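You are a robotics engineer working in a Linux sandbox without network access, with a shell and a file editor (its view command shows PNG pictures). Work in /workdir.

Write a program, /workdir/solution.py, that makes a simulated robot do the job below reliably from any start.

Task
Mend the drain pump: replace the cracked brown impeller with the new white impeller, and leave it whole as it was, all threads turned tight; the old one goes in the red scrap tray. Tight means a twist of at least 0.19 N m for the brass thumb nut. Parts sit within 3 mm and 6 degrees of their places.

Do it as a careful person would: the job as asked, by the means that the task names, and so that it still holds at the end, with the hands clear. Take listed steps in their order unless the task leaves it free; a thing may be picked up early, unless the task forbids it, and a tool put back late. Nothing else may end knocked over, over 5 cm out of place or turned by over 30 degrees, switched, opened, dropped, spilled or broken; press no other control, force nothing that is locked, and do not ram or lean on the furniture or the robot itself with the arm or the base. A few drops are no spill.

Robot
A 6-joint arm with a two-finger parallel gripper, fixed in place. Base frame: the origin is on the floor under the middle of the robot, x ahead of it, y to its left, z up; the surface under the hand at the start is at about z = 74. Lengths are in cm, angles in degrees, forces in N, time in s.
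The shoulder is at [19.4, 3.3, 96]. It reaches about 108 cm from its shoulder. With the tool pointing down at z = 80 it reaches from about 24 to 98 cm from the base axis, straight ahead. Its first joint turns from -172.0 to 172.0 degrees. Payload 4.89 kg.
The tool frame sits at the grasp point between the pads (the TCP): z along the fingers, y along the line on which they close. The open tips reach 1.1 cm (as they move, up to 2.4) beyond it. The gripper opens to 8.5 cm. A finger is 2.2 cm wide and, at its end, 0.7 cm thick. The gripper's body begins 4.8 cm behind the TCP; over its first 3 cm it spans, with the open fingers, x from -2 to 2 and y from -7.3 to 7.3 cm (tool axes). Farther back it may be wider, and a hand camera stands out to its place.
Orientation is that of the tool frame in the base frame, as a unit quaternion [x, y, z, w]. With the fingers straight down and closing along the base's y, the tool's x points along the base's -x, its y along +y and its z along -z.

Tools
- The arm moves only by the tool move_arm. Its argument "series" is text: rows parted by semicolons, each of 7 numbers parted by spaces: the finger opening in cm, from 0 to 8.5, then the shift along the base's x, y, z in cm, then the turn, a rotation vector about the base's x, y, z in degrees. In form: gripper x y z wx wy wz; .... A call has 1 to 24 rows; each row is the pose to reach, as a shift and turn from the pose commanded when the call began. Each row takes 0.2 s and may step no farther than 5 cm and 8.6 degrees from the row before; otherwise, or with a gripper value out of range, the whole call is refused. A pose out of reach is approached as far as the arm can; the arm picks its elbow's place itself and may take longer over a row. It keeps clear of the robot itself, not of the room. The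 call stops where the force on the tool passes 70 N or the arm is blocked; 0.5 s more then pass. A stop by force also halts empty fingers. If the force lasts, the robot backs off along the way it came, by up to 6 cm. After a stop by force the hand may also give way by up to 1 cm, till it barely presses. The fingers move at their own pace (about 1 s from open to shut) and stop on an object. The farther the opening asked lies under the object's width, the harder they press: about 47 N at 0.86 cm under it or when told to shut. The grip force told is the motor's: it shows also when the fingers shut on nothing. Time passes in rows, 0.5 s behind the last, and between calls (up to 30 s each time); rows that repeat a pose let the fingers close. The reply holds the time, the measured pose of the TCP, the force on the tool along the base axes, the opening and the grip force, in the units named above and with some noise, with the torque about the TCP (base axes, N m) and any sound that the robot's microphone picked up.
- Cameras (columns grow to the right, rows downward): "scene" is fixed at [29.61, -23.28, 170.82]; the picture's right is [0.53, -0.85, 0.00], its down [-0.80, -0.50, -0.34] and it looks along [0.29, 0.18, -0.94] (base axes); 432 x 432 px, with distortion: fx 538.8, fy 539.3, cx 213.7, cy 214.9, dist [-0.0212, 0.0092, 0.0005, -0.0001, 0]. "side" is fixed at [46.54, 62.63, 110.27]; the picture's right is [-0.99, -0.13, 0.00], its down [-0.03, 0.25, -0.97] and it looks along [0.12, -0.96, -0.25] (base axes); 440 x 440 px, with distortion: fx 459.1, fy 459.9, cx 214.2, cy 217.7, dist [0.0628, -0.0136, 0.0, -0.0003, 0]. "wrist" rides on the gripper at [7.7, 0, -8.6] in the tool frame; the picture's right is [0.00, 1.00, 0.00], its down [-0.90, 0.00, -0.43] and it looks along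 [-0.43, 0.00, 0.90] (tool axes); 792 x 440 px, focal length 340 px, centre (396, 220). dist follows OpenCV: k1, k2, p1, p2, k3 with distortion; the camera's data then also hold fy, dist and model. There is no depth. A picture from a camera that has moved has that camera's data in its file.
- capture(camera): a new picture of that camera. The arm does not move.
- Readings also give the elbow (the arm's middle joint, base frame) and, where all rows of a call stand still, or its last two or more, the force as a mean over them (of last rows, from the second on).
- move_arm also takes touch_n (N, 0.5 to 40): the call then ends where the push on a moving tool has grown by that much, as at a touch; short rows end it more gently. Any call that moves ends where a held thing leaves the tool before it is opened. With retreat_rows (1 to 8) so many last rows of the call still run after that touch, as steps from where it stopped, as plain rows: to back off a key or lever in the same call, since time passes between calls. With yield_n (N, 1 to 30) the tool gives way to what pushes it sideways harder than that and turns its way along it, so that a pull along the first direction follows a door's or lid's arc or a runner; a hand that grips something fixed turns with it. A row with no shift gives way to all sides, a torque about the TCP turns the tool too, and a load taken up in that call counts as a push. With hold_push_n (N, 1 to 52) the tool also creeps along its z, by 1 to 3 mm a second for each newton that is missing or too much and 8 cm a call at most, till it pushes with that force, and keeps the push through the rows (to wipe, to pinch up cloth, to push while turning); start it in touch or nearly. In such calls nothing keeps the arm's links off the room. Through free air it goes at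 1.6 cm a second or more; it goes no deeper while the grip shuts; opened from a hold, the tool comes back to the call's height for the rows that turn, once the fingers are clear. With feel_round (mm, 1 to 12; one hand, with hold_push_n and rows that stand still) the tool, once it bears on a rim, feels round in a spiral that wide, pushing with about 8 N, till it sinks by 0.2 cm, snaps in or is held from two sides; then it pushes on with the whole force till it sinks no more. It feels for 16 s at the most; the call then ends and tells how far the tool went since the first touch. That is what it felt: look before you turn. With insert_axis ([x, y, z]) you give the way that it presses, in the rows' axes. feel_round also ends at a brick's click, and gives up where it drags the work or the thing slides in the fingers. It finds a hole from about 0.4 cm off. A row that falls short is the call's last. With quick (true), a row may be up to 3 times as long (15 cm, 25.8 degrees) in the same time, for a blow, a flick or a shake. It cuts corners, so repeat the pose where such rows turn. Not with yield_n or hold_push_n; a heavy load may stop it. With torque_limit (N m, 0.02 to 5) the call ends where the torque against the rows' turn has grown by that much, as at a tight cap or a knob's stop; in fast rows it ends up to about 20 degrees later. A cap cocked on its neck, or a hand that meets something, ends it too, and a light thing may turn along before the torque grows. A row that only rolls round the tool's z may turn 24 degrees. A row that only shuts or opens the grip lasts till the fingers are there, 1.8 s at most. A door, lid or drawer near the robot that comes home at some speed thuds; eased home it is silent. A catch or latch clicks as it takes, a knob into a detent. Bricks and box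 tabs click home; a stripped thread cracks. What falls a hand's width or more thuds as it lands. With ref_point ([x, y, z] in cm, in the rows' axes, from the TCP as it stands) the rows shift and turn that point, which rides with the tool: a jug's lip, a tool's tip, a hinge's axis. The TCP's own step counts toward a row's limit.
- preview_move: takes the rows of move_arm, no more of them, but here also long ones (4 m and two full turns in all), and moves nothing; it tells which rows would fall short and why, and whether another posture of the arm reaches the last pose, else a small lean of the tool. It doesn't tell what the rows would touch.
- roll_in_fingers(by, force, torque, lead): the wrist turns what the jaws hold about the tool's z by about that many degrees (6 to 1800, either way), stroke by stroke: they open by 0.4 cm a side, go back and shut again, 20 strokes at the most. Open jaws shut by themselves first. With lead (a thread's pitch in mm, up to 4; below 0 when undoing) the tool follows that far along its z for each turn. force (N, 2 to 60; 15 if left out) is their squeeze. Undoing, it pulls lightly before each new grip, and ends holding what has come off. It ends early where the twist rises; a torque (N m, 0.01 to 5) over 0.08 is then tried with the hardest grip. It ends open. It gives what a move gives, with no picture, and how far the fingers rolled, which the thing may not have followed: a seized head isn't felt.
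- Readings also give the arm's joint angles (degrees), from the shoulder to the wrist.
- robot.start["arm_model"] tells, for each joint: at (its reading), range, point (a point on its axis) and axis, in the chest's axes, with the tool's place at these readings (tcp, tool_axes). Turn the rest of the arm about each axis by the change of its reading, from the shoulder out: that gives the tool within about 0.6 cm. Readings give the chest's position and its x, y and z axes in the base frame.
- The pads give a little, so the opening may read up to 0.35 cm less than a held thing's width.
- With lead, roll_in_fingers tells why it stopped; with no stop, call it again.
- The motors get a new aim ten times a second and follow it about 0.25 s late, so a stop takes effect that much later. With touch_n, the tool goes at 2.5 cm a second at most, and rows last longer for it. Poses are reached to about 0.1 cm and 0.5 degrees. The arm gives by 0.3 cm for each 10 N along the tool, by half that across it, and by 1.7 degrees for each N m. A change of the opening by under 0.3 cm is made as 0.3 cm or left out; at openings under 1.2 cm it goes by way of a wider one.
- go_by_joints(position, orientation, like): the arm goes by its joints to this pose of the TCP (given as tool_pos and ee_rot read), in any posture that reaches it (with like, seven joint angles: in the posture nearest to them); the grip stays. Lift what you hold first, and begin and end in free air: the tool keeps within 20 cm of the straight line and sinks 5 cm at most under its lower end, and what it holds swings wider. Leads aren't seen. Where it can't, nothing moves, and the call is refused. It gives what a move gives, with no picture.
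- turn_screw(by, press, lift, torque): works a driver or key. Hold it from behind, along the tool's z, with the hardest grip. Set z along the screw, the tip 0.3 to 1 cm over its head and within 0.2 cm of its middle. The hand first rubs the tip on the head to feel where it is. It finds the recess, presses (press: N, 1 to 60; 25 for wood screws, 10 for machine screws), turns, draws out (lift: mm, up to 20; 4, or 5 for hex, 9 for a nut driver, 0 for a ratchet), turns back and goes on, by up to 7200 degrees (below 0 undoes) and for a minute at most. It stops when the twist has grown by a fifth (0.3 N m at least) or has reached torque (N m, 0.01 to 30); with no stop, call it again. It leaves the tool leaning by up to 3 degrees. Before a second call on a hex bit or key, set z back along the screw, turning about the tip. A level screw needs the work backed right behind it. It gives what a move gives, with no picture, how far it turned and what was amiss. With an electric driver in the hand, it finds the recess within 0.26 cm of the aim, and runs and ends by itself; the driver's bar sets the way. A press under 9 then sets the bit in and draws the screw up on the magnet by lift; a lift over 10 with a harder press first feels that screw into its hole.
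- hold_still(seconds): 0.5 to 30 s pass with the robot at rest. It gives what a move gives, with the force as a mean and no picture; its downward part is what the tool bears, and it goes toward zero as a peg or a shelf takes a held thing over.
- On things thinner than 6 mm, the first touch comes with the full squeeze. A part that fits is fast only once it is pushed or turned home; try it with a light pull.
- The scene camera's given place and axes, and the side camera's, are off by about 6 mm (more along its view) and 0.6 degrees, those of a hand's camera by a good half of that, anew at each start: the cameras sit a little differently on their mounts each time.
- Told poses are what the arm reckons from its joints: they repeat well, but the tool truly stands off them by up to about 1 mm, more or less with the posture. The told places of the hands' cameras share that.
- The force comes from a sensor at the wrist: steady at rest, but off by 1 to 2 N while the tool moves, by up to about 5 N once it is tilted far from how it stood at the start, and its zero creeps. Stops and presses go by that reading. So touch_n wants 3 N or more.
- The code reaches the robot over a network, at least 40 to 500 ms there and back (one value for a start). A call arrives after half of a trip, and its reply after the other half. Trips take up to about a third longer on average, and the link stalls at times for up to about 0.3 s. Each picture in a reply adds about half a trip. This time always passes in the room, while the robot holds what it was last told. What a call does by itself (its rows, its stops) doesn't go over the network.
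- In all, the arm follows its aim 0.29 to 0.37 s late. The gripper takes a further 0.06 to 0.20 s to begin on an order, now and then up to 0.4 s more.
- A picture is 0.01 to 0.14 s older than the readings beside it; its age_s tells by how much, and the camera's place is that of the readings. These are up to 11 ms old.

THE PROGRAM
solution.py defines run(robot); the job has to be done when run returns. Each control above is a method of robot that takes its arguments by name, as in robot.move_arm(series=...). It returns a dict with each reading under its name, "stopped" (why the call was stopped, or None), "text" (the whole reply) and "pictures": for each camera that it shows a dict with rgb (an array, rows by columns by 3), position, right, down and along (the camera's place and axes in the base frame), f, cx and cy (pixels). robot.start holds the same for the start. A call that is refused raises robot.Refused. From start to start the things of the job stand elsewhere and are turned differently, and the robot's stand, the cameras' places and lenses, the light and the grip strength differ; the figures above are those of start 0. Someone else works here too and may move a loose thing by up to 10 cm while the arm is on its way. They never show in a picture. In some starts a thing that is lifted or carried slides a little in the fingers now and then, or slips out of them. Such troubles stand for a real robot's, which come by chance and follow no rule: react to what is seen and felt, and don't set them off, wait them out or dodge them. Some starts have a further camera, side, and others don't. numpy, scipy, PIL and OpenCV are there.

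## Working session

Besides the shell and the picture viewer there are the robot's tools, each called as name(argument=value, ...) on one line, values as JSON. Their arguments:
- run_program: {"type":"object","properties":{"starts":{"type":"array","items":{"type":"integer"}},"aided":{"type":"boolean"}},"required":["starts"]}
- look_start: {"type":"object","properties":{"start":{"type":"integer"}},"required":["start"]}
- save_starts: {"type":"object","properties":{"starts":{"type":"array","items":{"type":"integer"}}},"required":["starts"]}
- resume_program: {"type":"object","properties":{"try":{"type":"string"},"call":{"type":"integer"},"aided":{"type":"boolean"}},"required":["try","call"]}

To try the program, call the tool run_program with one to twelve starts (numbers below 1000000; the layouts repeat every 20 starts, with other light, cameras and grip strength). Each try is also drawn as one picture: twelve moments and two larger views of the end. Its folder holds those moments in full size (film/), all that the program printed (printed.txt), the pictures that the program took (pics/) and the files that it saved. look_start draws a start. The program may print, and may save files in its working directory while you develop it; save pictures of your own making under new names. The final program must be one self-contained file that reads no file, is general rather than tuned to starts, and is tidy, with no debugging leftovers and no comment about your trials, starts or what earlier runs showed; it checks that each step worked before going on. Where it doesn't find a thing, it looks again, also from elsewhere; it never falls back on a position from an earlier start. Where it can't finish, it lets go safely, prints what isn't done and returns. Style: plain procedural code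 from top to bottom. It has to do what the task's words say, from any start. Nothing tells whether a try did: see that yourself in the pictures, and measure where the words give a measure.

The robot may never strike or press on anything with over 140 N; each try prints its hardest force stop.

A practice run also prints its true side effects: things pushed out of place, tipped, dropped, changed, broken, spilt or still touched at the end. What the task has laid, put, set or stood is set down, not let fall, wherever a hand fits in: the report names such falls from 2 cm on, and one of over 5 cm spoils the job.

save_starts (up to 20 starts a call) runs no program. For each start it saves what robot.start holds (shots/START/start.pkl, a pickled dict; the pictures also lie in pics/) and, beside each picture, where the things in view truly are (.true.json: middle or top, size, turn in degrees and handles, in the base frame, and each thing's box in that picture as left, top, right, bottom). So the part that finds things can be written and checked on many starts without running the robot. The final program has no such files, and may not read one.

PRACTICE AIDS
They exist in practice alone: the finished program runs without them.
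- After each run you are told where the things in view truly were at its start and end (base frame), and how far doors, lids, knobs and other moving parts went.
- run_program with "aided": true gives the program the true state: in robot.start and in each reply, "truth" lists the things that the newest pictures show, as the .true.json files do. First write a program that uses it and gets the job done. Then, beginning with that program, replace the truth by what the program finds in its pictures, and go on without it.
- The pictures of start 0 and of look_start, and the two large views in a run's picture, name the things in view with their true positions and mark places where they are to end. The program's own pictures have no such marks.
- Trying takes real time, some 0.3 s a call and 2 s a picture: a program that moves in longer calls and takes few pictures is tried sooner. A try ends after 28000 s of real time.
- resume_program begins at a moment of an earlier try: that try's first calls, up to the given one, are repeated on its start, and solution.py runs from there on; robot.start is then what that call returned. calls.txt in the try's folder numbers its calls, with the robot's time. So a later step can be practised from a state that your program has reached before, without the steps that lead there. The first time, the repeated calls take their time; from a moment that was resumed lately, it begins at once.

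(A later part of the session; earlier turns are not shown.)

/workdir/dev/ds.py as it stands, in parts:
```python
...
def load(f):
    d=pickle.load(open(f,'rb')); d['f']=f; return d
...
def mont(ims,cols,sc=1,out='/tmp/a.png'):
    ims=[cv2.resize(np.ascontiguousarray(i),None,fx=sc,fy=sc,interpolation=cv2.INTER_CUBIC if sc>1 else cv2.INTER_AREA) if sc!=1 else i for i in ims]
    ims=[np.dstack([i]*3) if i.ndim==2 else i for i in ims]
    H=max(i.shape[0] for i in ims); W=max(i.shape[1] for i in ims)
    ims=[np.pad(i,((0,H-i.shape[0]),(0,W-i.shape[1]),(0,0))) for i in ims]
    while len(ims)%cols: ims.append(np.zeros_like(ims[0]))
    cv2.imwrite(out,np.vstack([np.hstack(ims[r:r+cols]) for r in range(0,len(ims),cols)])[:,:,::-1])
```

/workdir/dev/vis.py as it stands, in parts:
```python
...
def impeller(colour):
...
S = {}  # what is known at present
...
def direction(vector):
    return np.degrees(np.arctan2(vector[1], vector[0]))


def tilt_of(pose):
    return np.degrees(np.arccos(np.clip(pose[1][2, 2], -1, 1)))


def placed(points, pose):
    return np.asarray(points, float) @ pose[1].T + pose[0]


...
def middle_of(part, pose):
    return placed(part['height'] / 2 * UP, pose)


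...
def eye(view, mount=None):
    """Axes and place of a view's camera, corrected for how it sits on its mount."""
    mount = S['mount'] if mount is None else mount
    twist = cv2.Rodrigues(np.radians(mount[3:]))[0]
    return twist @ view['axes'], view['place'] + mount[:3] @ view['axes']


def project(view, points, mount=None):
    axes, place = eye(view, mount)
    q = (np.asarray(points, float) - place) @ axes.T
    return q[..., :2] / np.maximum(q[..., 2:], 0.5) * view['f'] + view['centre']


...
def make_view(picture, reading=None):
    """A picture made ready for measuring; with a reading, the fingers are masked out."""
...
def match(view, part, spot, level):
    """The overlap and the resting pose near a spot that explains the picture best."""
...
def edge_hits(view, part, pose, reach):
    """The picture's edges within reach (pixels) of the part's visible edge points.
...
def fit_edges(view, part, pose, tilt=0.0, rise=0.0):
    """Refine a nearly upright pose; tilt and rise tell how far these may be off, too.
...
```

```bash
cd /workdir/runs; cut -c1-230 009_start20/log.txt | head -130
```

```text
   0.0 >find_pump a=() | [40.36, -23.7, 111.71] F[0.0, -0.1, -0.1] g8.53/0.0 j-53
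   7.4  <calibrate r=0.99 | [55.94, -25.03, 104.97] F[-0.2, -0.6, 0.2] g8.53/0.1 j-14
  29.2  <calibrate r=0.97 | [58.53, -25.04, 92.98] F[-0.5, -0.3, -0.5] g8.53/0.1 j-39
  36.7  <calibrate r=0.97 | [55.46, -25.04, 89.25] F[-0.4, -0.5, 0.7] g1.43/0.1 j-41 STOP
  44.7  map table=74.09 mount=[-0.18 -0.35 -0.04  0.24  0.05  0.16] pump=P([ 55.49 -25.05  80.09] t0 y-90.0) | [38.49, -9.0, 105.07] F[-0.3, -0.3, 0.1] g8.53/0.0 j-23
  44.7 <find_pump r=None | [38.49, -9.0, 105.07] F[-0.3, -0.3, 0.1] g8.53/0.0 j-23
  44.7 >search a=(new impeller) | [38.49, -9.0, 105.07] F[-0.3, -0.3, 0.1] g8.53/0.0 j-23
  47.4  <sightings r=() | [43.53, -33.11, 105.06] F[-0.5, 0.7, -0.3] g8.53/0.0 j-16
  50.0  <sightings r=(P([ 65.96 -23.84  74.09] t0 y0.0)) | [59.57, -33.0, 105.12] F[-0.4, -0.5, 0.0] g8.53/0.1 j-12
  52.9 <search r=None pose=P([ 65.93 -23.83  74.09] t0 y0.0) | [65.86, -23.81, 105.04] F[-0.5, -0.5, -0.3] g8.53/0.0 j-52
  52.9 >unscrew a=(nut) | [65.86, -23.81, 105.04] F[-0.5, -0.5, -0.3] g8.53/0.0 j-52
  62.9  stud share=0.93 off=[-0.02  0.02  0.  ] | [60.57, -25.04, 91.23] F[0.3, -0.5, -0.1] g3.48/0.1 j165
  70.0  stud share=1.00 off=[-0.   -0.01  0.  ] | [60.56, -25.02, 86.81] F[0.0, -0.2, 0.0] g3.48/0.0 j165
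  77.2  undo free=0.20 | [60.63, -25.08, 86.81] F[-1.5, -3.0, -5.9] g2.4/44.7 j-165
  87.3  undo free=-0.10 | [60.56, -25.03, 86.98] F[-0.6, -1.2, -8.8] g2.57/39.0 j-166
  98.1  undo free=-0.10 | [60.57, -25.0, 87.04] F[1.9, 0.8, -6.7] g2.57/40.7 j-165
 108.2  undo free=-0.20 | [60.56, -25.01, 87.12] F[0.2, -0.2, -6.2] g2.4/45.0 j-165
 118.5  undo free=-0.30 | [60.6, -25.04, 87.18] F[-0.6, -0.2, -9.5] g2.57/39.1 j-165
 129.5  undo free=-0.30 | [60.57, -24.98, 87.33] F[0.2, -0.6, -9.0] g2.57/41.2 j-165
 140.2  undo free=-0.50 | [60.59, -25.03, 87.65] F[0.0, -0.3, -1.0] g2.4/45.2 j-165
 142.5 <unscrew r=None pose=P([ 60.58 -25.04  84.09] t0 y-90.0) | [60.57, -25.0, 88.57] F[-0.2, -0.2, -1.3] g2.4/44.4 j-165
 142.5 >park a=(nut) | [60.57, -25.0, 88.57] F[-0.2, -0.2, -1.3] g2.4/44.4 j-165
 149.6  <carry r=True | [44.5, -38.98, 77.89] F[-0.2, -0.5, -0.2] g2.4/44.8 j-59
 155.0  <set_down r=True pose=P([ 44.48 -39.04  74.09] t0 y-90.2) | [44.5, -39.01, 79.74] F[-0.4, 0.0, -0.5] g4.51/0.1 j-59
 155.0 <park r=None pose=P([ 44.48 -39.04  74.09] t0 y-90.2) | [44.5, -39.01, 79.74] F[-0.4, 0.0, -0.5] g4.51/0.1 j-59
 155.0 >unscrew a=(nut) | [44.5, -39.01, 79.74] F[-0.4, 0.0, -0.5] g4.51/0.1 j-59
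 164.6  stud share=1.00 off=[ 0.01 -0.01  0.  ] | [53.33, -20.43, 91.28] F[-0.8, -0.6, -0.5] g3.51/0.1 j165
 172.0  stud share=1.00 off=[-0.05  0.    0.  ] | [53.35, -20.46, 86.7] F[-0.3, -0.4, 0.5] g3.51/0.0 j165
 179.2  undo free=0.00 | [53.3, -20.37, 86.81] F[0.1, -1.5, -6.6] g2.4/44.6 j-165
 189.7  undo free=0.00 | [53.34, -20.42, 86.9] F[-0.6, -0.1, -7.0] g2.57/38.8 j-165
 200.0  undo free=0.10 | [53.29, -20.35, 87.01] F[1.7, 1.7, -6.1] g2.57/40.8 j-165
 210.6  undo free=-0.20 | [53.31, -20.37, 87.06] F[2.9, 1.1, -6.1] g2.4/44.9 j-166
 220.9  undo free=-0.20 | [53.31, -20.39, 87.2] F[-0.3, -0.8, -9.9] g2.57/39.1 j-165
 231.5  undo free=0.00 | [53.33, -20.42, 87.36] F[0.1, -1.5, -9.7] g2.57/40.3 j-165
 242.0  undo free=0.00 | [53.37, -20.43, 87.64] F[-0.5, -0.3, -0.6] g2.4/44.7 j-165
 244.2 <unscrew r=None pose=P([ 53.3  -20.42  84.09] t0 y-90.0) | [53.32, -20.38, 88.59] F[0.0, -0.6, -1.3] g2.4/45.0 j-165
 244.2 >park a=(nut) | [53.32, -20.38, 88.59] F[0.0, -0.6, -1.3] g2.4/45.0 j-165
 251.8  <carry r=True | [44.42, -46.02, 77.93] F[-0.4, -0.3, -0.8] g2.4/44.6 j-63
 257.0  <set_down r=True pose=P([ 44.48 -46.04  74.09] t0 y-90.3) | [44.46, -46.01, 79.78] F[-0.6, -0.7, -0.2] g4.51/0.0 j-63
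 257.0 <park r=None pose=P([ 44.48 -46.04  74.09] t0 y-90.3) | [44.46, -46.01, 79.78] F[-0.6, -0.7, -0.2] g4.51/0.0 j-63
 257.0 >unscrew a=(nut) | [44.46, -46.01, 79.78] F[-0.6, -0.7, -0.2] g4.51/0.0 j-63
 266.4  stud share=0.97 off=[-0.02 -0.01  0.  ] | [53.33, -29.69, 91.22] F[-0.8, -0.7, 0.5] g3.51/0.1 j165
 273.6  stud share=1.00 off=[0.   0.02 0.  ] | [53.28, -29.68, 86.61] F[-0.5, -0.4, -0.1] g3.51/0.2 j164
 280.8  undo free=0.00 | [53.34, -29.64, 86.86] F[1.8, 1.7, -5.6] g2.4/41.5 j-165
 291.2  undo free=0.10 | [53.33, -29.67, 86.97] F[-0.5, -0.1, -9.6] g2.57/38.8 j-165
 301.9  undo free=0.30 | [53.33, -29.64, 87.01] F[-0.5, 0.0, -7.3] g2.57/40.7 j-165
 312.6  undo free=-0.10 | [53.37, -29.69, 87.06] F[0.8, -0.4, -6.9] g2.4/44.8 j-165
 322.8  undo free=0.10 | [53.34, -29.61, 87.14] F[-1.1, -0.5, -6.6] g2.57/38.4 j-165
 332.9  undo free=0.00 | [53.33, -29.64, 87.33] F[0.7, -0.6, -6.6] g2.57/41.6 j-165
 343.1  undo free=0.30 | [53.28, -29.62, 87.62] F[-0.2, -0.2, -0.8] g2.4/44.5 j-165
 345.3 <unscrew r=None pose=P([ 53.31 -29.66  84.09] t0 y-90.0) | [53.29, -29.63, 88.55] F[0.1, -0.3, -1.1] g2.4/45.0 j-165
 345.3 >park a=(nut) | [53.29, -29.63, 88.55] F[0.1, -0.3, -1.1] g2.4/45.0 j-165
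 352.6  <carry r=True | [44.52, -52.99, 77.87] F[-0.3, -0.7, -0.7] g2.4/44.7 j-66
 357.8  <set_down r=True pose=P([ 44.47 -53.04  74.09] t0 y-89.8) | [44.53, -53.05, 79.77] F[-0.1, -0.2, -0.5] g4.51/0.0 j-66
 357.8 <park r=None pose=P([ 44.47 -53.04  74.09] t0 y-89.8) | [44.53, -53.05, 79.77] F[-0.1, -0.2, -0.5] g4.51/0.0 j-66
 362.5 <study r=True pose=P([ 55.5  -25.04  80.09] t0 y-89.9) | [55.51, -25.02, 93.94] F[0.0, -0.5, -0.1] g5.0/0.2 j-40
 375.8 <take r=True pose=P([ 55.54 -25.03  80.09] t0 y-90.1) | [55.5, -25.05, 86.88] F[0.3, 0.0, -0.1] g3.0/45.8 j-41
 375.8 >park a=(housing) | [55.5, -25.05, 86.88] F[0.3, 0.0, -0.1] g3.0/45.8 j-41
 381.3  <carry r=True | [42.51, -5.01, 82.11] F[0.0, -0.7, -0.4] g3.0/45.8 j-29
 386.4  <set_down r=True pose=P([42.5  -5.04 74.09] t0 y-89.9) | [42.48, -5.01, 83.85] F[-0.5, -0.1, -0.7] g5.0/0.1 j-29
 386.4 <park r=None pose=P([42.5  -5.04 74.09] t0 y-89.9) | [42.48, -5.01, 83.85] F[-0.5, -0.1, -0.7] g5.0/0.1 j-29
 390.3 <study r=True pose=P([ 55.51 -25.04  80.09] t0 y-90.0) | [55.52, -25.07, 91.61] F[0.0, -0.3, -0.2] g6.8/0.2 j-41
 397.5  lowfit share=0.48 d=[ 0.03 -0.01  0.  ] n=27 | [55.51, -25.03, 83.96] F[-0.1, -0.6, 0.3] g6.8/0.1 j-40
 403.6 <take r=True pose=P([ 55.55 -25.05  80.09] t0 y-90.0) | [55.6, -25.11, 84.01] F[-0.3, -0.9, -0.4] g5.24/16.5 j-41
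 403.6 >park a=(strainer) | [55.6, -25.11, 84.01] F[-0.3, -0.9, -0.4] g5.24/16.5 j-41
 408.6  <carry r=True | [55.46, -10.12, 79.2] F[-0.2, -0.5, 0.0] g5.24/16.4 j-27
 413.8  <set_down r=True pose=P([ 55.5  -10.05  74.09] t0 y-90.3) | [55.48, -10.1, 80.99] F[-0.5, -0.2, -0.3] g6.8/0.1 j-27
 413.8 <park r=None pose=P([ 55.5  -10.05  74.09] t0 y-90.3) | [55.48, -10.1, 80.99] F[-0.5, -0.2, -0.3] g6.8/0.1 j-27
 413.8 >scrap a=(old impeller) | [55.48, -10.1, 80.99] F[-0.5, -0.2, -0.3] g6.8/0.1 j-27
 418.5  <tray_middle r=[63.7   2.   74.49] | [68.56, -1.09, 105.04] F[-0.4, -0.4, -0.3] g8.48/0.1 j-12
 421.5  <study r=True pose=P([ 55.56 -25.03  76.89] t0 y-90.0) | [55.47, -25.13, 91.58] F[0.1, -0.1, 0.2] g3.05/0.0 j-41
 435.0  <take r=True pose=P([ 55.6  -25.02  76.89] t0 y-90.0) | [55.59, -25.04, 84.39] F[-0.4, -0.5, 0.1] g1.19/45.9 j-41
 440.6  <carry r=True | [63.71, 1.97, 86.45] F[0.2, -0.2, -0.2] g1.19/45.7 j-11
 440.6  <over_tray r=True | [63.71, 1.97, 86.45] F[0.2, -0.2, -0.2] g1.19/45.7 j-11
 443.1  <carry r=True | [63.74, 1.97, 83.29] F[-0.4, -0.7, 0.0] g1.19/45.8 j-12
 443.1  <over_tray r=True | [63.74, 1.97, 83.29] F[-0.4, -0.7, 0.0] g1.19/45.8 j-12
 448.8  <set_down r=True pose=P([63.7   2.   74.49] t0 y-90.3) | [63.73, 1.97, 84.95] F[-0.4, -0.3, -0.7] g3.05/0.0 j-11
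 448.8 <scrap r=None pose=P([63.7   2.   74.49] t0 y-90.3) | [63.73, 1.97, 84.95] F[-0.4, -0.3, -0.7] g3.05/0.0 j-11
 448.8 >install a=(new impeller,P([ 55.49 -25.05  76.89] t0 y-90.0),80.99) | [63.73, 1.97, 84.95] F[-0.4, -0.3, -0.7] g3.05/0.0 j-11
 452.5  <study r=True pose=P([ 65.96 -23.84  74.09] t0 y0.0) | [65.92, -23.92, 91.65] F[-0.2, 0.2, -0.3] g3.05/0.1 j-34
 466.0  <take r=True pose=P([ 65.97 -23.8   74.09] t0 y0.0) | [65.92, -23.78, 81.56] F[0.1, -0.2, -0.4] g1.19/46.1 j-34
 471.9   <carry r=True | [55.48, -25.07, 91.03] F[-0.4, -0.3, 0.2] g1.19/45.9 j-41
 472.9   offer share=0.72 slide=0.39 tilt=1.23 off=[ 0.11 -0.09 -7.45] | [55.49, -25.05, 91.02] F[-0.5, -0.4, -0.4] g1.19/46.1 j-41
 479.5   offer share=0.83 slide=4.61 tilt=1.58 off=[ 0.06 -0.14 -7.45] | [55.35, -24.89, 88.49] F[0.2, -0.3, -0.6] g1.19/46.4 j-41
 479.5  <offer r=False pose=P([ 65.97 -23.8   74.09] t0 y0.0) | [55.35, -24.89, 88.49] F[0.2, -0.3, -0.6] g1.19/46.4 j-41
 479.5  >park a=(new impeller) | [55.35, -24.89, 88.49] F[0.2, -0.3, -0.6] g1.19/46.4 j-41
 484.9   <carry r=True | [38.48, -25.03, 82.81] F[0.0, -0.4, -0.3] g1.19/45.6 j-56
 490.2   <set_down r=True pose=P([ 38.49 -25.04  74.09] t0 y-0.1) | [38.49, -25.05, 84.55] F[-0.2, 0.1, -0.5] g3.05/0.0 j-57
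 490.2  <park r=None pose=P([ 38.49 -25.04  74.09] t0 y-0.1) | [38.49, -25.05, 84.55] F[-0.2, 0.1, -0.5] g3.05/0.0 j-57
 492.7  <study r=True pose=P([ 38.49 -25.11  74.09] t0 y-0.1) | [38.52, -25.08, 91.54] F[-0.4, -0.1, -0.1] g3.05/0.1 j-56
 506.1  <take r=True pose=P([ 38.53 -25.11  74.09] t0 y-0.1) | [38.6, -25.15, 81.61] F[-0.5, -0.1, 0.7] g1.19/45.6 j-56
 512.5   <carry r=True | [55.52, -25.12, 90.97] F[-0.6, 0.0, -0.4] g1.19/46.0 j-41
 516.7   offer share=0.70 slide=0.52 tilt=1.09 off=[-0.06 -0.02 -7.51] | [55.4, -25.02, 90.94] F[-0.1, 0.2, -0.5] g1.19/45.6 j-41
 525.0   offer share=0.66 slide=2.02 tilt=1.12 off=[-0.08  0.08 -7.51] | [55.58, -25.02, 88.52] F[-0.1, -0.6, -0.7] g1.19/45.7 j-41
 525.0  <offer r=False pose=P([ 38.53 -25.11  74.09] t0 y-0.1) | [55.58, -25.02, 88.52] F[-0.1, -0.6, -0.7] g1.19/45.7 j-41
 525.0  >park a=(new impeller) | [55.58, -25.02, 88.52] F[-0.1, -0.6, -0.7] g1.19/45.7 j-41
 530.4   <carry r=True | [38.54, -25.01, 82.87] F[-0.8, 0.1, -0.6] g1.19/45.5 j-56
 535.6   <set_down r=True pose=P([ 38.49 -25.04  74.09] t0 y-0.2) | [38.53, -25.06, 84.59] F[-0.3, 0.2, -0.4] g3.05/0.1 j-57
 535.6  <park r=None pose=P([ 38.49 -25.04  74.09] t0 y-0.2) | [38.53, -25.06, 84.59] F[-0.3, 0.2, -0.4] g3.05/0.1 j-57
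 538.1  <study r=True pose=P([ 38.42 -25.    74.09] t0 y-0.2) | [38.52, -25.04, 91.62] F[0.4, 0.4, -0.3] g3.05/0.1 j-56
 551.5  <take r=True pose=P([ 38.45 -24.99  74.09] t0 y-0.2) | [38.46, -25.06, 81.64] F[-0.1, 0.0, -0.4] g1.19/45.9 j-57
 557.8   <carry r=True | [55.4, -25.04, 91.01] F[-0.1, -0.3, -0.2] g1.19/46.1 j-41
 561.9   offer share=0.69 slide=0.53 tilt=0.56 off=[-0.03  0.05 -7.52] | [55.51, -25.13, 91.07] F[-0.6, -0.3, -0.7] g1.19/46.3 j-41
 568.4   offer share=0.59 slide=1.36 tilt=0.96 off=[ 0.04  0.04 -7.51] | [55.55, -25.15, 88.49] F[-0.6, -0.3, -0.7] g1.19/46.4 j-41
 572.9   offer share=0.72 slide=4.69 tilt=1.14 off=[-0.02  0.05 -7.54] | [55.44, -25.04, 88.55] F[-0.2, -0.1, -0.4] g1.19/45.7 j-41
 572.9  <offer r=False pose=P([ 38.45 -24.99  74.09] t0 y-0.2) | [55.44, -25.04, 88.55] F[-0.2, -0.1, -0.4] g1.19/45.7 j-41
 572.9  >park a=(new impeller) | [55.44, -25.04, 88.55] F[-0.2, -0.1, -0.4] g1.19/45.7 j-41
 578.5   <carry r=True | [38.45, -24.98, 82.79] F[-0.1, -0.2, 0.1] g1.19/45.9 j-57
 583.6   <set_down r=True pose=P([ 38.49 -25.04  74.09] t0 y0.1) | [38.46, -25.0, 84.65] F[0.0, -0.2, -0.6] g3.05/0.1 j-57
 583.6  <park r=None pose=P([ 38.49 -25.04  74.09] t0 y0.1) | [38.46, -25.0, 84.65] F[0.0, -0.2, -0.6] g3.05/0.1 j-57
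 586.1  <study r=True pose=P([ 38.5  -24.96  74.09] t0 y0.1) | [38.49, -25.12, 91.48] F[-0.2, -0.1, 0.1] g3.05/0.1 j-56
 599.4  <take r=True pose=P([ 38.55 -25.    74.09] t0 y0.1) | [38.64, -25.01, 81.61] F[0.2, 0.0, 0.5] g1.19/46.3 j-56
 605.9   <carry r=True | [55.43, -25.13, 91.0] F[0.1, -0.1, 0.1] g1.19/45.3 j-41
 610.1   offer share=0.69 slide=0.39 tilt=0.98 off=[-0.04 -0.04 -7.5 ] | [55.47, -25.02, 91.01] F[-0.2, 0.0, -0.6] g1.19/45.8 j-41
 616.6   offer share=0.81 slide=4.75 tilt=0.00 off=[-0.1  -0.1  -7.52] | [55.55, -25.02, 88.49] F[0.4, 0.5, -0.2] g1.19/45.3 j-40
 616.6  <offer r=False pose=P([ 38.55 -25.    74.09] t0 y0.1) | [55.55, -25.02, 88.49] F[0.4, 0.5, -0.2] g1.19/45.3 j-40
 616.6  >park a=(new impeller) | [55.55, -25.02, 88.49] F[0.4, 0.5, -0.2] g1.19/45.3 j-40
 622.0   <carry r=True | [38.51, -24.95, 82.85] F[-0.1, 0.3, 0.3] g1.19/45.8 j-57
 627.2   <set_down r=True pose=P([ 38.49 -25.04  74.09] t0 y0.6) | [38.57, -25.01, 84.65] F[-0.2, 0.0, -0.1] g3.05/0.0 j-57
 627.2  <park r=None pose=P([ 38.49 -25.04  74.09] t0 y0.6) | [38.57, -25.01, 84.65] F[-0.2, 0.0, -0.1] g3.05/0.0 j-57
 629.7  <study r=True pose=P([ 38.48 -24.98  74.09] t0 y0.6) | [38.42, -25.04, 91.54] F[-0.5, 0.1, 0.2] g3.05/0.0 j-57
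 643.3  <take r=True pose=P([ 38.47 -24.96  74.09] t0 y0.6) | [38.52, -24.97, 81.56] F[-0.4, 0.0, 0.4] g1.19/45.6 j-57
 649.6   <carry r=True | [55.43, -25.12, 91.03] F[-0.1, 0.1, -0.1] g1.19/45.8 j-41
 653.7   offer share=0.69 slide=0.35 tilt=0.77 off=[ 0.   -0.02 -7.44] | [55.57, -25.09, 91.0] F[-0.3, 0.4, -0.7] g1.19/46.3 j-41
 660.2   offer share=0.75 slide=4.89 tilt=0.19 off=[-0.05 -0.03 -7.39] | [55.51, -25.02, 88.4] F[-0.6, -0.3, -0.4] g1.19/46.0 j-40
 660.2  <offer r=False pose=P([ 38.47 -24.96  74.09] t0 y0.6) | [55.51, -25.02, 88.4] F[-0.6, -0.3, -0.4] g1.19/46.0 j-40
 660.2  >park a=(new impeller) | [55.51, -25.02, 88.4] F[-0.6, -0.3, -0.4] g1.19/46.0 j-40
 665.8   <carry r=True | [38.47, -25.02, 82.8] F[0.1, -0.1, -0.3] g1.19/45.5 j-57
 671.0   <set_down r=True pose=P([ 38.49 -25.04  74.09] t0 y0.8) | [38.49, -25.08, 84.58] F[-0.1, 0.1, -0.5] g3.05/0.0 j-57
 671.0  <park r=None pose=P([ 38.49 -25.04  74.09] t0 y0.8) | [38.49, -25.08, 84.58] F[-0.1, 0.1, -0.5] g3.05/0.0 j-57
```

```bash
cd /workdir/runs && cut -c1-200 009_start24/log.txt | grep -v "undo\|stud" | head -70; echo; cut -c1-200 009_start22/log.txt | head -24; ls 009_start20/*.pkl | tr '\n' ' ' | sed 's/009_start20\///g'
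```

```text
   0.0 >find_pump a=() | [44.87, 11.61, 114.84] F[0.0, -0.4, -0.1] g8.52/0.0 j-3
   9.7  <calibrate r=0.98 | [74.55, 24.69, 104.98] F[0.8, 0.4, -0.1] g8.52/0.1 j-11
  35.1  <calibrate r=0.96 | [76.74, 27.35, 93.01] F[-0.1, -0.1, -0.3] g8.52/0.1 j-34
  43.5  <calibrate r=0.96 | [74.59, 25.16, 89.19] F[0.2, 0.5, 0.6] g1.48/0.0 j-35 STOP
  52.0  map table=74.03 mount=[ 0.26  0.09  0.36  0.13 -0.22  0.06] pump=P([74.58 25.18 80.03] t0 y-44.8) | [51.26, 24.46, 105.01] F[1.0, -0.3, -0.1] g8.52/0.0 j-15
  52.0 <find_pump r=None | [51.26, 24.46, 105.01] F[1.0, -0.3, -0.1] g8.52/0.0 j-15
  52.0 >search a=(new impeller) | [51.26, 24.46, 105.01] F[1.0, -0.3, -0.1] g8.52/0.0 j-15
  56.0  <sightings r=(P([97.68 24.88 74.03] t0 y0.0)) | [71.82, 11.02, 105.05] F[0.9, 0.1, -0.3] g8.52/0.0 j-12
  60.1 <search r=None pose=P([97.7  24.87 74.03] t0 y0.0) | [80.36, 20.07, 105.12] F[0.6, -0.2, -0.1] g8.52/0.1 j-50
  62.9 >stand_up a=(new impeller) | [90.43, 22.92, 91.49] F[0.7, 0.7, -1.0] g8.52/0.1 j-8
  88.3 <stand_up r=None pose=P([62.6  13.12 74.03] t0 y0.0) | [60.53, 13.15, 83.73] F[0.1, -0.6, -0.5] g6.2/0.1 j0
  92.5 >unscrew a=(nut) | [62.65, 13.06, 91.54] F[0.4, 0.6, -0.2] g3.0/0.0 j-46
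 189.4 <unscrew r=None pose=P([78.16 28.73 84.03] t0 y-44.8) | [78.16, 28.68, 88.5] F[0.2, -0.2, -1.2] g2.4/28.9 j-165
 189.4 >park a=(nut) | [78.16, 28.68, 88.5] F[0.2, -0.2, -1.2] g2.4/28.9 j-165
 197.6  <carry r=True | [76.82, 7.57, 77.84] F[0.2, 0.5, -0.9] g2.4/29.0 j-50
 203.5  <set_down r=True pose=P([76.76  7.51 74.03] t0 y-44.8) | [76.77, 7.6, 79.75] F[0.2, 0.2, -1.0] g4.52/0.0 j-50
 203.5 <park r=None pose=P([76.76  7.51 74.03] t0 y-44.8) | [76.77, 7.6, 79.75] F[0.2, 0.2, -1.0] g4.52/0.0 j-50
 203.5 >unscrew a=(nut) | [76.77, 7.6, 79.75] F[0.2, 0.2, -1.0] g4.52/0.0 j-50
 301.7 <unscrew r=None pose=P([69.75 26.88 84.03] t0 y-44.8) | [69.76, 26.87, 88.54] F[0.5, 0.4, -2.1] g2.4/29.0 j-166
 301.7 >park a=(nut) | [69.76, 26.87, 88.54] F[0.5, 0.4, -2.1] g2.4/29.0 j-166
 310.1  <carry r=True | [81.76, 2.63, 77.85] F[0.7, 0.3, -0.8] g2.4/28.6 j-54
 315.6  <set_down r=True pose=P([81.73  2.57 74.03] t0 y-44.7) | [81.75, 2.6, 80.01] F[0.6, -0.4, -0.5] g4.52/0.0 j-54
 315.6 <park r=None pose=P([81.73  2.57 74.03] t0 y-44.7) | [81.75, 2.6, 80.01] F[0.6, -0.4, -0.5] g4.52/0.0 j-54
 315.6 >unscrew a=(nut) | [81.75, 2.6, 80.01] F[0.6, -0.4, -0.5] g4.52/0.0 j-54
 412.2 <unscrew r=None pose=P([76.3  20.35 84.03] t0 y-44.8) | [76.31, 20.39, 88.57] F[0.6, -0.1, -2.0] g2.4/28.8 j-165
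 412.2 >park a=(nut) | [76.31, 20.39, 88.57] F[0.6, -0.1, -2.0] g2.4/28.8 j-165
 421.9  <carry r=True | [85.3, -3.98, 77.93] F[0.7, 0.2, -0.7] g2.4/28.4 j-58
 427.6  <set_down r=True pose=P([85.29 -3.78 74.03] t0 y-44.8) | [85.24, -3.96, 79.76] F[0.2, 0.1, -0.8] g4.52/0.1 j-58
 427.6 <park r=None pose=P([85.29 -3.78 74.03] t0 y-44.8) | [85.24, -3.96, 79.76] F[0.2, 0.1, -0.8] g4.52/0.1 j-58
 449.1 <take r=True pose=P([74.59 25.19 80.03] t0 y-44.8) | [74.61, 25.15, 86.81] F[0.4, 0.1, 0.2] g3.0/37.3 j-36
 449.1 >park a=(housing) | [74.61, 25.15, 86.81] F[0.4, 0.1, 0.2] g3.0/37.3 j-36
 455.1  <carry r=True | [51.25, 30.09, 82.04] F[0.8, 0.3, 0.2] g3.0/3.5 j-26
 456.6  <set_down r=False pose=P([74.59 25.19 80.03] t0 y-44.8) | [51.25, 30.07, 82.04] F[0.8, -0.1, 0.1] g3.0/36.9 j-26 STOP
 462.4  <carry r=True | [39.89, 32.83, 82.06] F[-0.1, 0.2, -0.8] g3.0/36.5 j-18
 463.8  <set_down r=False pose=P([74.59 25.19 80.03] t0 y-44.8) | [39.93, 32.84, 82.01] F[0.4, -0.6, 0.5] g3.0/36.6 j-18 STOP
 469.4  <carry r=True | [44.83, 43.44, 82.06] F[-0.4, -0.9, -1.0] g3.0/36.8 j-10
 471.0  <set_down r=False pose=P([74.59 25.19 80.03] t0 y-44.8) | [44.84, 43.45, 82.03] F[0.0, -0.4, 0.0] g3.0/37.0 j-10 STOP
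 477.4  <carry r=True | [51.27, 18.76, 82.05] F[0.4, -0.1, -0.2] g3.0/36.8 j-38
 478.9  <set_down r=False pose=P([74.59 25.19 80.03] t0 y-44.8) | [51.25, 18.78, 82.06] F[0.5, -0.5, -0.2] g3.0/36.9 j-38 STOP
 485.4  <carry r=True | [66.17, -0.32, 82.06] F[0.7, 0.0, 0.4] g3.0/36.6 j-58
 486.9  <set_down r=False pose=P([74.59 25.19 80.03] t0 y-44.8) | [66.19, -0.31, 82.05] F[0.7, -0.2, 0.4] g3.0/36.9 j-58 STOP
 495.4  <carry r=True | [60.34, 33.7, 82.03] F[0.3, 0.3, 0.0] g3.0/37.1 j-25
 496.8  <set_down r=False pose=P([74.59 25.19 80.03] t0 y-44.8) | [60.35, 33.7, 82.03] F[0.7, 0.1, 0.7] g3.0/36.7 j-25 STOP
 496.8 >park a=(housing) | [60.35, 33.7, 82.03] F[0.7, 0.1, 0.7] g3.0/36.7 j-25 STOP
 505.9  <carry r=True | [73.96, -8.12, 82.03] F[1.0, -0.4, -0.6] g3.0/36.9 j-63
 507.4  <set_down r=False pose=P([74.59 25.19 80.03] t0 y-44.8) | [73.96, -8.13, 82.03] F[1.3, -0.7, -0.9] g3.0/36.6 j-63 STOP
 515.5  <carry r=True | [44.15, 24.34, 82.01] F[1.1, 0.0, -1.1] g3.0/36.8 j-30
 516.9  <set_down r=False pose=P([74.59 25.19 80.03] t0 y-44.8) | [44.15, 24.35, 82.01] F[0.9, 0.3, 0.1] g3.0/36.9 j-30 STOP
 523.1  <carry r=True | [53.35, 39.21, 82.09] F[-0.2, -0.8, -1.3] g3.0/37.2 j-18
 524.5  <set_down r=False pose=P([74.59 25.19 80.03] t0 y-44.8) | [53.34, 39.21, 82.03] F[0.2, -0.1, 0.3] g3.0/36.6 j-18 STOP
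 533.9  <carry r=True | [81.8, -15.8, 82.38] F[-1.3, 0.2, 6.0] g3.0/36.8 j-67
 535.5  <set_down r=False pose=P([74.59 25.19 80.03] t0 y-44.8) | [81.85, -15.84, 82.24] F[0.6, 0.2, -2.0] g3.0/36.9 j-67 STOP
 544.3  <carry r=True | [58.33, 24.38, 82.09] F[0.4, 0.3, 1.4] g3.0/36.9 j-34
 545.8  <set_down r=False pose=P([74.59 25.19 80.03] t0 y-44.8) | [58.31, 24.35, 82.09] F[0.5, 0.0, 0.3] g3.0/36.6 j-34 STOP
 552.6  <carry r=True | [46.34, 36.38, 82.07] F[-0.3, -0.2, -0.9] g3.0/36.8 j-17
 554.1  <set_down r=False pose=P([74.59 25.19 80.03] t0 y-44.8) | [46.34, 36.37, 82.07] F[-0.9, -0.5, 0.5] g3.0/36.8 j-17 STOP

   0.0 >find_pump a=() | [18.25, 40.13, 109.39] F[0.0, 0.1, 0.0] g8.51/0.0 j54
  12.1  <calibrate r=0.99 | [64.11, 21.53, 104.98] F[0.1, -0.7, 0.2] g8.51/0.1 j-12
  40.0  <calibrate r=0.97 | [66.1, 23.63, 93.0] F[0.0, -0.6, 0.3] g8.51/0.0 j-35
  49.4  <calibrate r=0.97 | [64.03, 21.6, 89.19] F[0.5, -0.1, 1.3] g1.52/0.2 j-36 STOP
  58.8  map table=74.03 mount=[-0.19 -0.19 -0.7   0.45 -0.39 -0.06] pump=P([64.03 21.57 80.03] t0 y-45.0) | [40.61, 20.87, 104.99] F[0.2, -0.3, 0.8] g8.48/0.1 j-20
  58.8 <find_pump r=None | [40.61, 20.87, 104.99] F[0.2, -0.3, 0.8] g8.48/0.1 j-20
  58.8 >search a=(new impeller) | [40.61, 20.87, 104.99] F[0.2, -0.3, 0.8] g8.48/0.1 j-20
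  62.1  <sightings r=(P([85.61 22.72 74.89] t72 y0.0)) | [61.24, 7.42, 105.09] F[-0.3, 0.0, 0.0] g8.48/0.0 j-14
  72.9  <sightings r=(P([85.38 22.64 74.89] t72 y0.0)) | [72.53, 18.74, 105.08] F[0.4, -0.2, 0.4] g8.48/0.0 j-11
  83.0  <sightings r=(P([85.41 22.75 74.89] t72 y-1.9)) | [81.38, 15.86, 105.02] F[-0.3, 0.3, 0.2] g8.48/0.1 j-10
  94.0  <sightings r=(P([85.45 22.81 74.89] t72 y0.0)) | [71.03, 34.21, 105.01] F[-0.2, -0.3, 0.3] g8.48/0.1 j-10
 105.4  <sightings r=() | [51.29, 39.94, 105.02] F[-0.2, -0.8, 0.4] g8.48/0.1 j-13
 109.0  <sightings r=() | [39.95, 23.04, 105.06] F[0.0, -0.2, -0.2] g8.48/0.1 j-19
 114.9  <sightings r=(P([85.51 22.68 74.89] t72 y0.0)) | [69.69, -6.69, 105.0] F[0.0, -0.6, 0.8] g8.48/0.0 j-12
 128.2  <sightings r=() | [45.59, 3.13, 104.99] F[0.0, -1.0, 0.6] g8.48/0.1 j-20
 132.1  <sightings r=() | [64.07, 21.6, 105.08] F[-0.2, -0.5, 0.2] g8.48/0.1 j-12
 134.4  <sightings r=() | [64.07, 21.59, 105.08] F[-0.1, -0.7, -0.2] g8.48/0.0 j-12
 136.7  <sightings r=(P([83.06 22.3  77.69] t72 y1.9)) | [64.01, 21.49, 105.07] F[-0.4, -0.6, -0.3] g8.48/0.2 j-12
 148.4  <sightings r=(P([85.72 22.87 74.89] t72 y-1.9)) | [61.19, 7.48, 105.06] F[0.2, -0.4, 0.3] g8.48/0.1 j-14
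 159.7  <sightings r=(P([85.38 22.75 74.89] t72 y-1.9)) | [72.55, 18.76, 104.98] F[0.1, -0.5, -0.1] g8.48/0.0 j-11
 170.1  <sightings r=(P([85.43 22.66 74.89] t72 y0.0)) | [81.31, 16.01, 105.06] F[-0.3, -0.3, 0.0] g8.48/0.0 j-10
 181.2  <sightings r=(P([62.35 28.54 74.03] t0 y0.0),P([85.43 22.78 74.89] t72 y-1.9)) | [71.0, 34.26, 104.94] F[0.3, -0.6, 0.0] g8.48/0.1 j-10
 200.5  <sightings r=() | [51.34, 39.94, 104.98] F[0.1, -0.6, 0.1] g8.48/0.1 j-13
 204.2  <sightings r=() | [40.02, 23.04, 105.01] F[-0.1, -0.2, 0.7] g8.48/0.1 j-19
001_1.pkl 002_4.pkl 003_7.pkl 004_12.pkl 005_16.pkl 006_21.pkl 007_24.pkl 008_29.pkl 009_41.pkl 010_44.pkl 011_47.pkl 012_50.pkl 013_52.pkl 014_62.pkl 015_70.pkl 016_164.pkl 017_172.pkl 018_266.pkl 019_273.pkl 020_362.pkl 021_365.pkl 022_366.pkl 023_369.pkl 024_390.pkl 025_392.pkl 026_394.pkl 027_397.pkl 028_418.pkl 029_421.pkl 030_424.pkl 031_425.pkl 032_428.pkl 033_440.pkl 034_443.pkl 035_452.pkl 036_455.pkl 037_456.pkl 038_459.pkl 039_467.pkl 040_472.pkl 041_479.pkl 042_492.pkl 043_495.pkl 044_496.pkl 045_500.pkl 046_507.pkl 047_516.pkl 048_525.pkl 049_538.pkl 050_541.pkl 051_542.pkl 052_545.pkl 053_552.pkl 054_561.pkl 055_568.pkl 056_572.pkl 057_586.pkl 058_588.pkl 059_590.pkl 060_593.pkl 061_600.pkl 062_610.pkl 063_616.pkl 064_629.pkl 065_632.pkl 066_634.pkl 067_637.pkl 068_644.pkl 069_653.pkl 070_660.pkl 071_673.pkl 072_676.pkl 073_677.pkl 074_680.pkl 075_688.pkl 076_697.pkl 077_703.pkl 
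```

```bash
cd /workdir/dev && cat ds.py mm.py; sed -n 1,60p t8.py
```

```text
import pickle,glob,cv2,numpy as np
def load(f):
    d=pickle.load(open(f,'rb')); d['f']=f; return d
def files(start,pat,run='007'): return sorted(glob.glob(f'/workdir/runs/{run}_start{start}/*_{pat}.pkl'))
STARTS=[1,3,6,7,8,10,11,12,13,14,15,16]
def mont(ims,cols,sc=1,out='/tmp/a.png'):
    ims=[cv2.resize(np.ascontiguousarray(i),None,fx=sc,fy=sc,interpolation=cv2.INTER_CUBIC if sc>1 else cv2.INTER_AREA) if sc!=1 else i for i in ims]
    ims=[np.dstack([i]*3) if i.ndim==2 else i for i in ims]
    H=max(i.shape[0] for i in ims); W=max(i.shape[1] for i in ims)
    ims=[np.pad(i,((0,H-i.shape[0]),(0,W-i.shape[1]),(0,0))) for i in ims]
    while len(ims)%cols: ims.append(np.zeros_like(ims[0]))
    cv2.imwrite(out,np.vstack([np.hstack(ims[r:r+cols]) for r in range(0,len(ims),cols)])[:,:,::-1])
import sys,cv2,numpy as np
# usage: mm.py cols scale [crop l,t,r,b] files
a=sys.argv[1:]; cols=int(a[0]); sc=float(a[1]); a=a[2:]; crop=None
if ',' in a[0]: crop=[int(x) for x in a[0].split(',')]; a=a[1:]
ims=[]
for f in a:
    im=cv2.imread(f)
    if crop: im=im[crop[1]:crop[3],crop[0]:crop[2]]
    im=cv2.resize(im,None,fx=sc,fy=sc,interpolation=cv2.INTER_CUBIC if sc>1 else cv2.INTER_AREA)
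    cv2.putText(im,'/'.join(f.split('/')[-3:])[-34:],(4,14),0,0.45,(0,255,0),1)
    ims.append(im)
H=max(i.shape[0] for i in ims); W=max(i.shape[1] for i in ims)
ims=[np.pad(i,((0,H-i.shape[0]),(0,W-i.shape[1]),(0,0))) for i in ims]
while len(ims)%cols: ims.append(np.zeros_like(ims[0]))
cv2.imwrite('/tmp/a.png',np.vstack([np.hstack(ims[r:r+cols]) for r in range(0,len(ims),cols)]))
from ds import *
from vis import *
import pickle,time,os
np.set_printoptions(precision=2,suppress=True,linewidth=200)
S['table']=74
K={'nut':NUT,'hous':HOUSING,'strai':STRAINER,'white':impeller('white'),'crack':impeller('brown')}
CAL=pickle.load(open('cal2.pkl','rb'))
def base(t,key):
    p=np.array(t['centre'])+(turned(t['yaw'])@[0,.6,0] if key=='hous' else 0); p[2]=t['foot_top_z'][0]; return p
def tool(v):
    R=np.array([[0,1,0],[-.9037,0,-.4282],[-.4282,0,.9037]]) ; return np.array(v['tcp']),v['axes'].T@R
def mv(f):
    d=load(f); v=make_view(d['pic'],d['r']); v['tcp']=d['r']['tool_pos']; return d,v
for key,part in K.items():
  Q={}; D={}; big=[]
  for s in STARTS:
    S['mount']=CAL[s][0]
    for f in files(s,'grip_'+key):
        n=int(os.path.basename(f)[:3]); seq=[glob.glob(os.path.dirname(f)+'/%03d_*.pkl'%k)[0] for k in range(n-3,n+4)]
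        d,v=mv(seq[0]); t=min([t for t in d['truth'] if key in t['name']],key=lambda t:apart(t['centre'],d['r']['tool_pos']))
        lev=round(t['foot_top_z'][0],1); lev={76.7:76.8,76.9:76.8}.get(lev,lev)
        if lev<75: sc,pose=match(v,part,t['centre'],74); Q.setdefault('score',[]).append(sc); Q.setdefault('tilt',[]).append(tilt_of(pose))
        else: pose=(np.r_[CAL[s][1][0][:2],lev],CAL[s][1][1])
        if tilt_of(pose)>5: continue
        prev=pose
        for g in seq[:4]:
            tag=os.path.basename(g)[4:].split('_')[0]; d,v=mv(g); pose,q=fit_edges(v,part,pose)
            Q.setdefault(tag,[]).append(q); D.setdefault(tag,[]).append(np.r_[((pose[0]-prev[0])@tool(v)[1])[:2],wrap(direction(pose[1][:,0])-direction(prev[1][:,0]))]); prev=pose
        p,A=tool(v); rel=((pose[0]-p)@A,A.T@pose[1])
        for g in seq[4:]:
            tag=os.path.basename(g)[4:].split('_')[0]
            if tag not in('lift','carried','lowered'): break
            d,v=mv(g); p,A=tool(v); pr=(p+A@rel[0],A@rel[1]); po,q=fit_edges(v,part,pr)
            e=np.r_[((po[0]-pr[0])@A)[:2],wrap(direction(po[1][:,0])-direction(pr[1][:,0]))]
            if np.abs(e[:2]).max()>.06 or abs(e[2])>.7 or q<.7*Q['grip'][-1]: big.append((s,os.path.basename(g)[:-4],e.round(2).tolist(),round(q,2),round(Q['grip'][-1],2)))
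            Q.setdefault(tag,[]).append(q); D.setdefault(tag,[]).append(e)
  print('==',key,' '.join('%s %s'%(k,np.percentile(q,[0,20,50]) if k!='tilt' else np.max(q).round()) for k,q in Q.items()))
  print('  ',' '.join('%s %s~%s'%(k,np.median(x,0),np.percentile(np.abs(x-np.median(x,0)),85,axis=0)) for k,x in D.items()))
  print('  ',big)
```

```bash
cd /workdir/dev && cat > show.py <<'E'
import sys,glob,pickle,cv2,numpy as np
from ds import mont
import vis
from vis import *
np.set_printoptions(precision=2,suppress=True,linewidth=200)
def get(run,n):
    f=glob.glob(f'/workdir/runs/{run}/{n:03d}_*.pkl')[0]; d=pickle.load(open(f,'rb'))
    S.update(mount=d['mount'],table=d['table'],pump=d['pump'],now=d['r'])
    v=make_view(d['pic'],d['r']); v['rgb']=d['pic']['rgb']; v['r']=d['r']; return v
def crop(v,pt,half=60,sc=4,draw=()):
    c=project(v,pt).astype(int); im=np.pad(v['rgb'],((300,300),(300,300),(0,0)))
    x0,y0=c[0]-half,c[1]-half
    im=cv2.resize(im[y0+300:y0+300+2*half,x0+300:x0+300+2*half],None,fx=sc,fy=sc,interpolation=cv2.INTER_CUBIC)
    for px,col in draw:
        for p in np.reshape(px,(-1,2)):
            q=((p-[x0,y0]+.5)*sc-.5).round().astype(int); cv2.circle(im,tuple(int(a) for a in q),1,col,-1)
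    return im
if __name__=='__main__':
    run=sys.argv[1]; cols=int(sys.argv[2]); sc=float(sys.argv[3])
    mont([get(run,int(n))['rgb'] for n in sys.argv[4:]],cols,sc)
E
ls ../runs/009_start22/*.pkl | head -22 | tr '\n' ' ' | sed 's/..\/runs\/009_start22\///g'; python - <<'E'
from show import *
ims=[]
for n in (11,12,13,14,15,16):
    v=get('009_start22',n); ims.append(crop(v,np.array([87.5,22.7,75.8]),70,3))
mont(ims,3)
E
```

```text
001_4.pkl 002_8.pkl 003_12.pkl 004_18.pkl 005_23.pkl 006_29.pkl 007_34.pkl 008_40.pkl 009_54.pkl 010_58.pkl 011_62.pkl 012_65.pkl 013_69.pkl 014_72.pkl 015_76.pkl 016_80.pkl 017_83.pkl 018_86.pkl 019_90.pkl 020_94.pkl 021_97.pkl 022_101.pkl 
```

View /tmp/a.png

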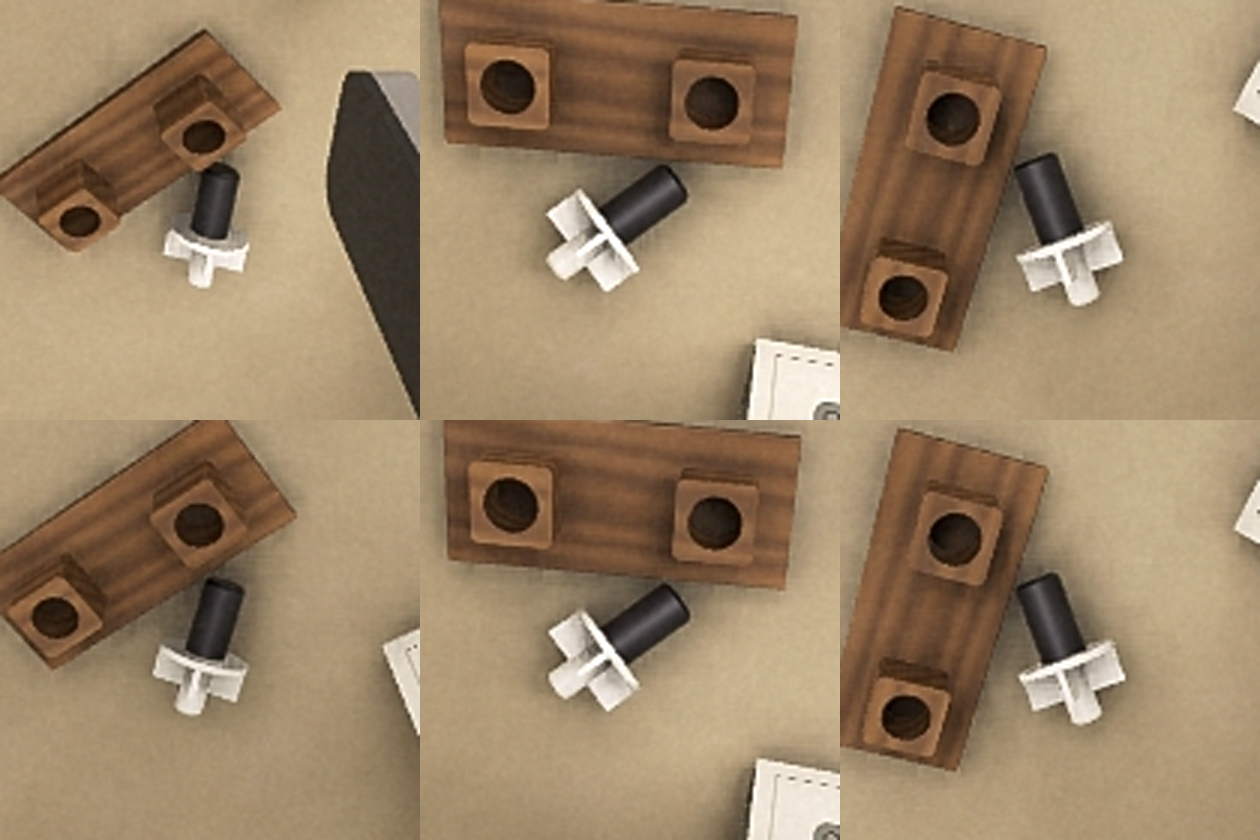

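```bash
cd /workdir/dev && python - <<'E'
from show import *
ims=[]; P=impeller('white')
for n in (11,12,13,14,15,16):
    v=get('009_start22',n); sc,po=match(v,P,[88.3,22.7],74.03); print(n,round(sc,2),middle_of(P,po),tilt_of(po),direction(po[1][:,2]))
    w=dict(v); m=np.zeros_like(v['rgb']); m[v['white']>0]=255; m[v['dark']>0]=(0,0,200); m[v['table']>0]+=np.array([0,90,0],np.uint8); w['rgb']=m
    if n in(12,13,14): ims.append(crop(w,np.array([87.5,22.7,75.8]),70,3,[(project(v,placed([s['rims'] for s in P['solids']],po)),(255,0,0))]))
for n in (39,40,41):
    v=get('009_start20',n); t=np.array(v['r']['tool_pos']); pose=(t-[0,0,7.5],np.eye(3)); f,sh=fit_edges(v,P,pose,1.5,.3); print(sh,f[0]-t,tilt_of(f))
    pts,fo,no,_=edge_hits(v,P,f,1.5)
    ims.append(crop(v,t-[0,0,4],70,3,[(fo,(255,0,0))]))
mont(ims,3)
E
```

```text
11 0.73 [88.45 22.7  75.83] 72.0 0.0
12 0.69 [88.3  22.7  75.83] 72.0 0.0
13 0.67 [88.3  22.7  75.83] 72.0 -1.8749999999999998
14 0.77 [88.3  22.7  75.83] 72.0 0.0
15 0.68 [88.3  22.7  75.83] 72.0 -3.749999999999999
16 0.67 [88.3  22.7  75.83] 72.0 -1.8749999999999998
0.7976190476190477 [-0.01 -0.1  -7.37] 1.3718771310405808
0.7349397590361446 [ 0.05 -0.08 -7.33] 1.370830334237909
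0.84375 [-0.3  -0.16 -7.62] 5.168730860779801
```

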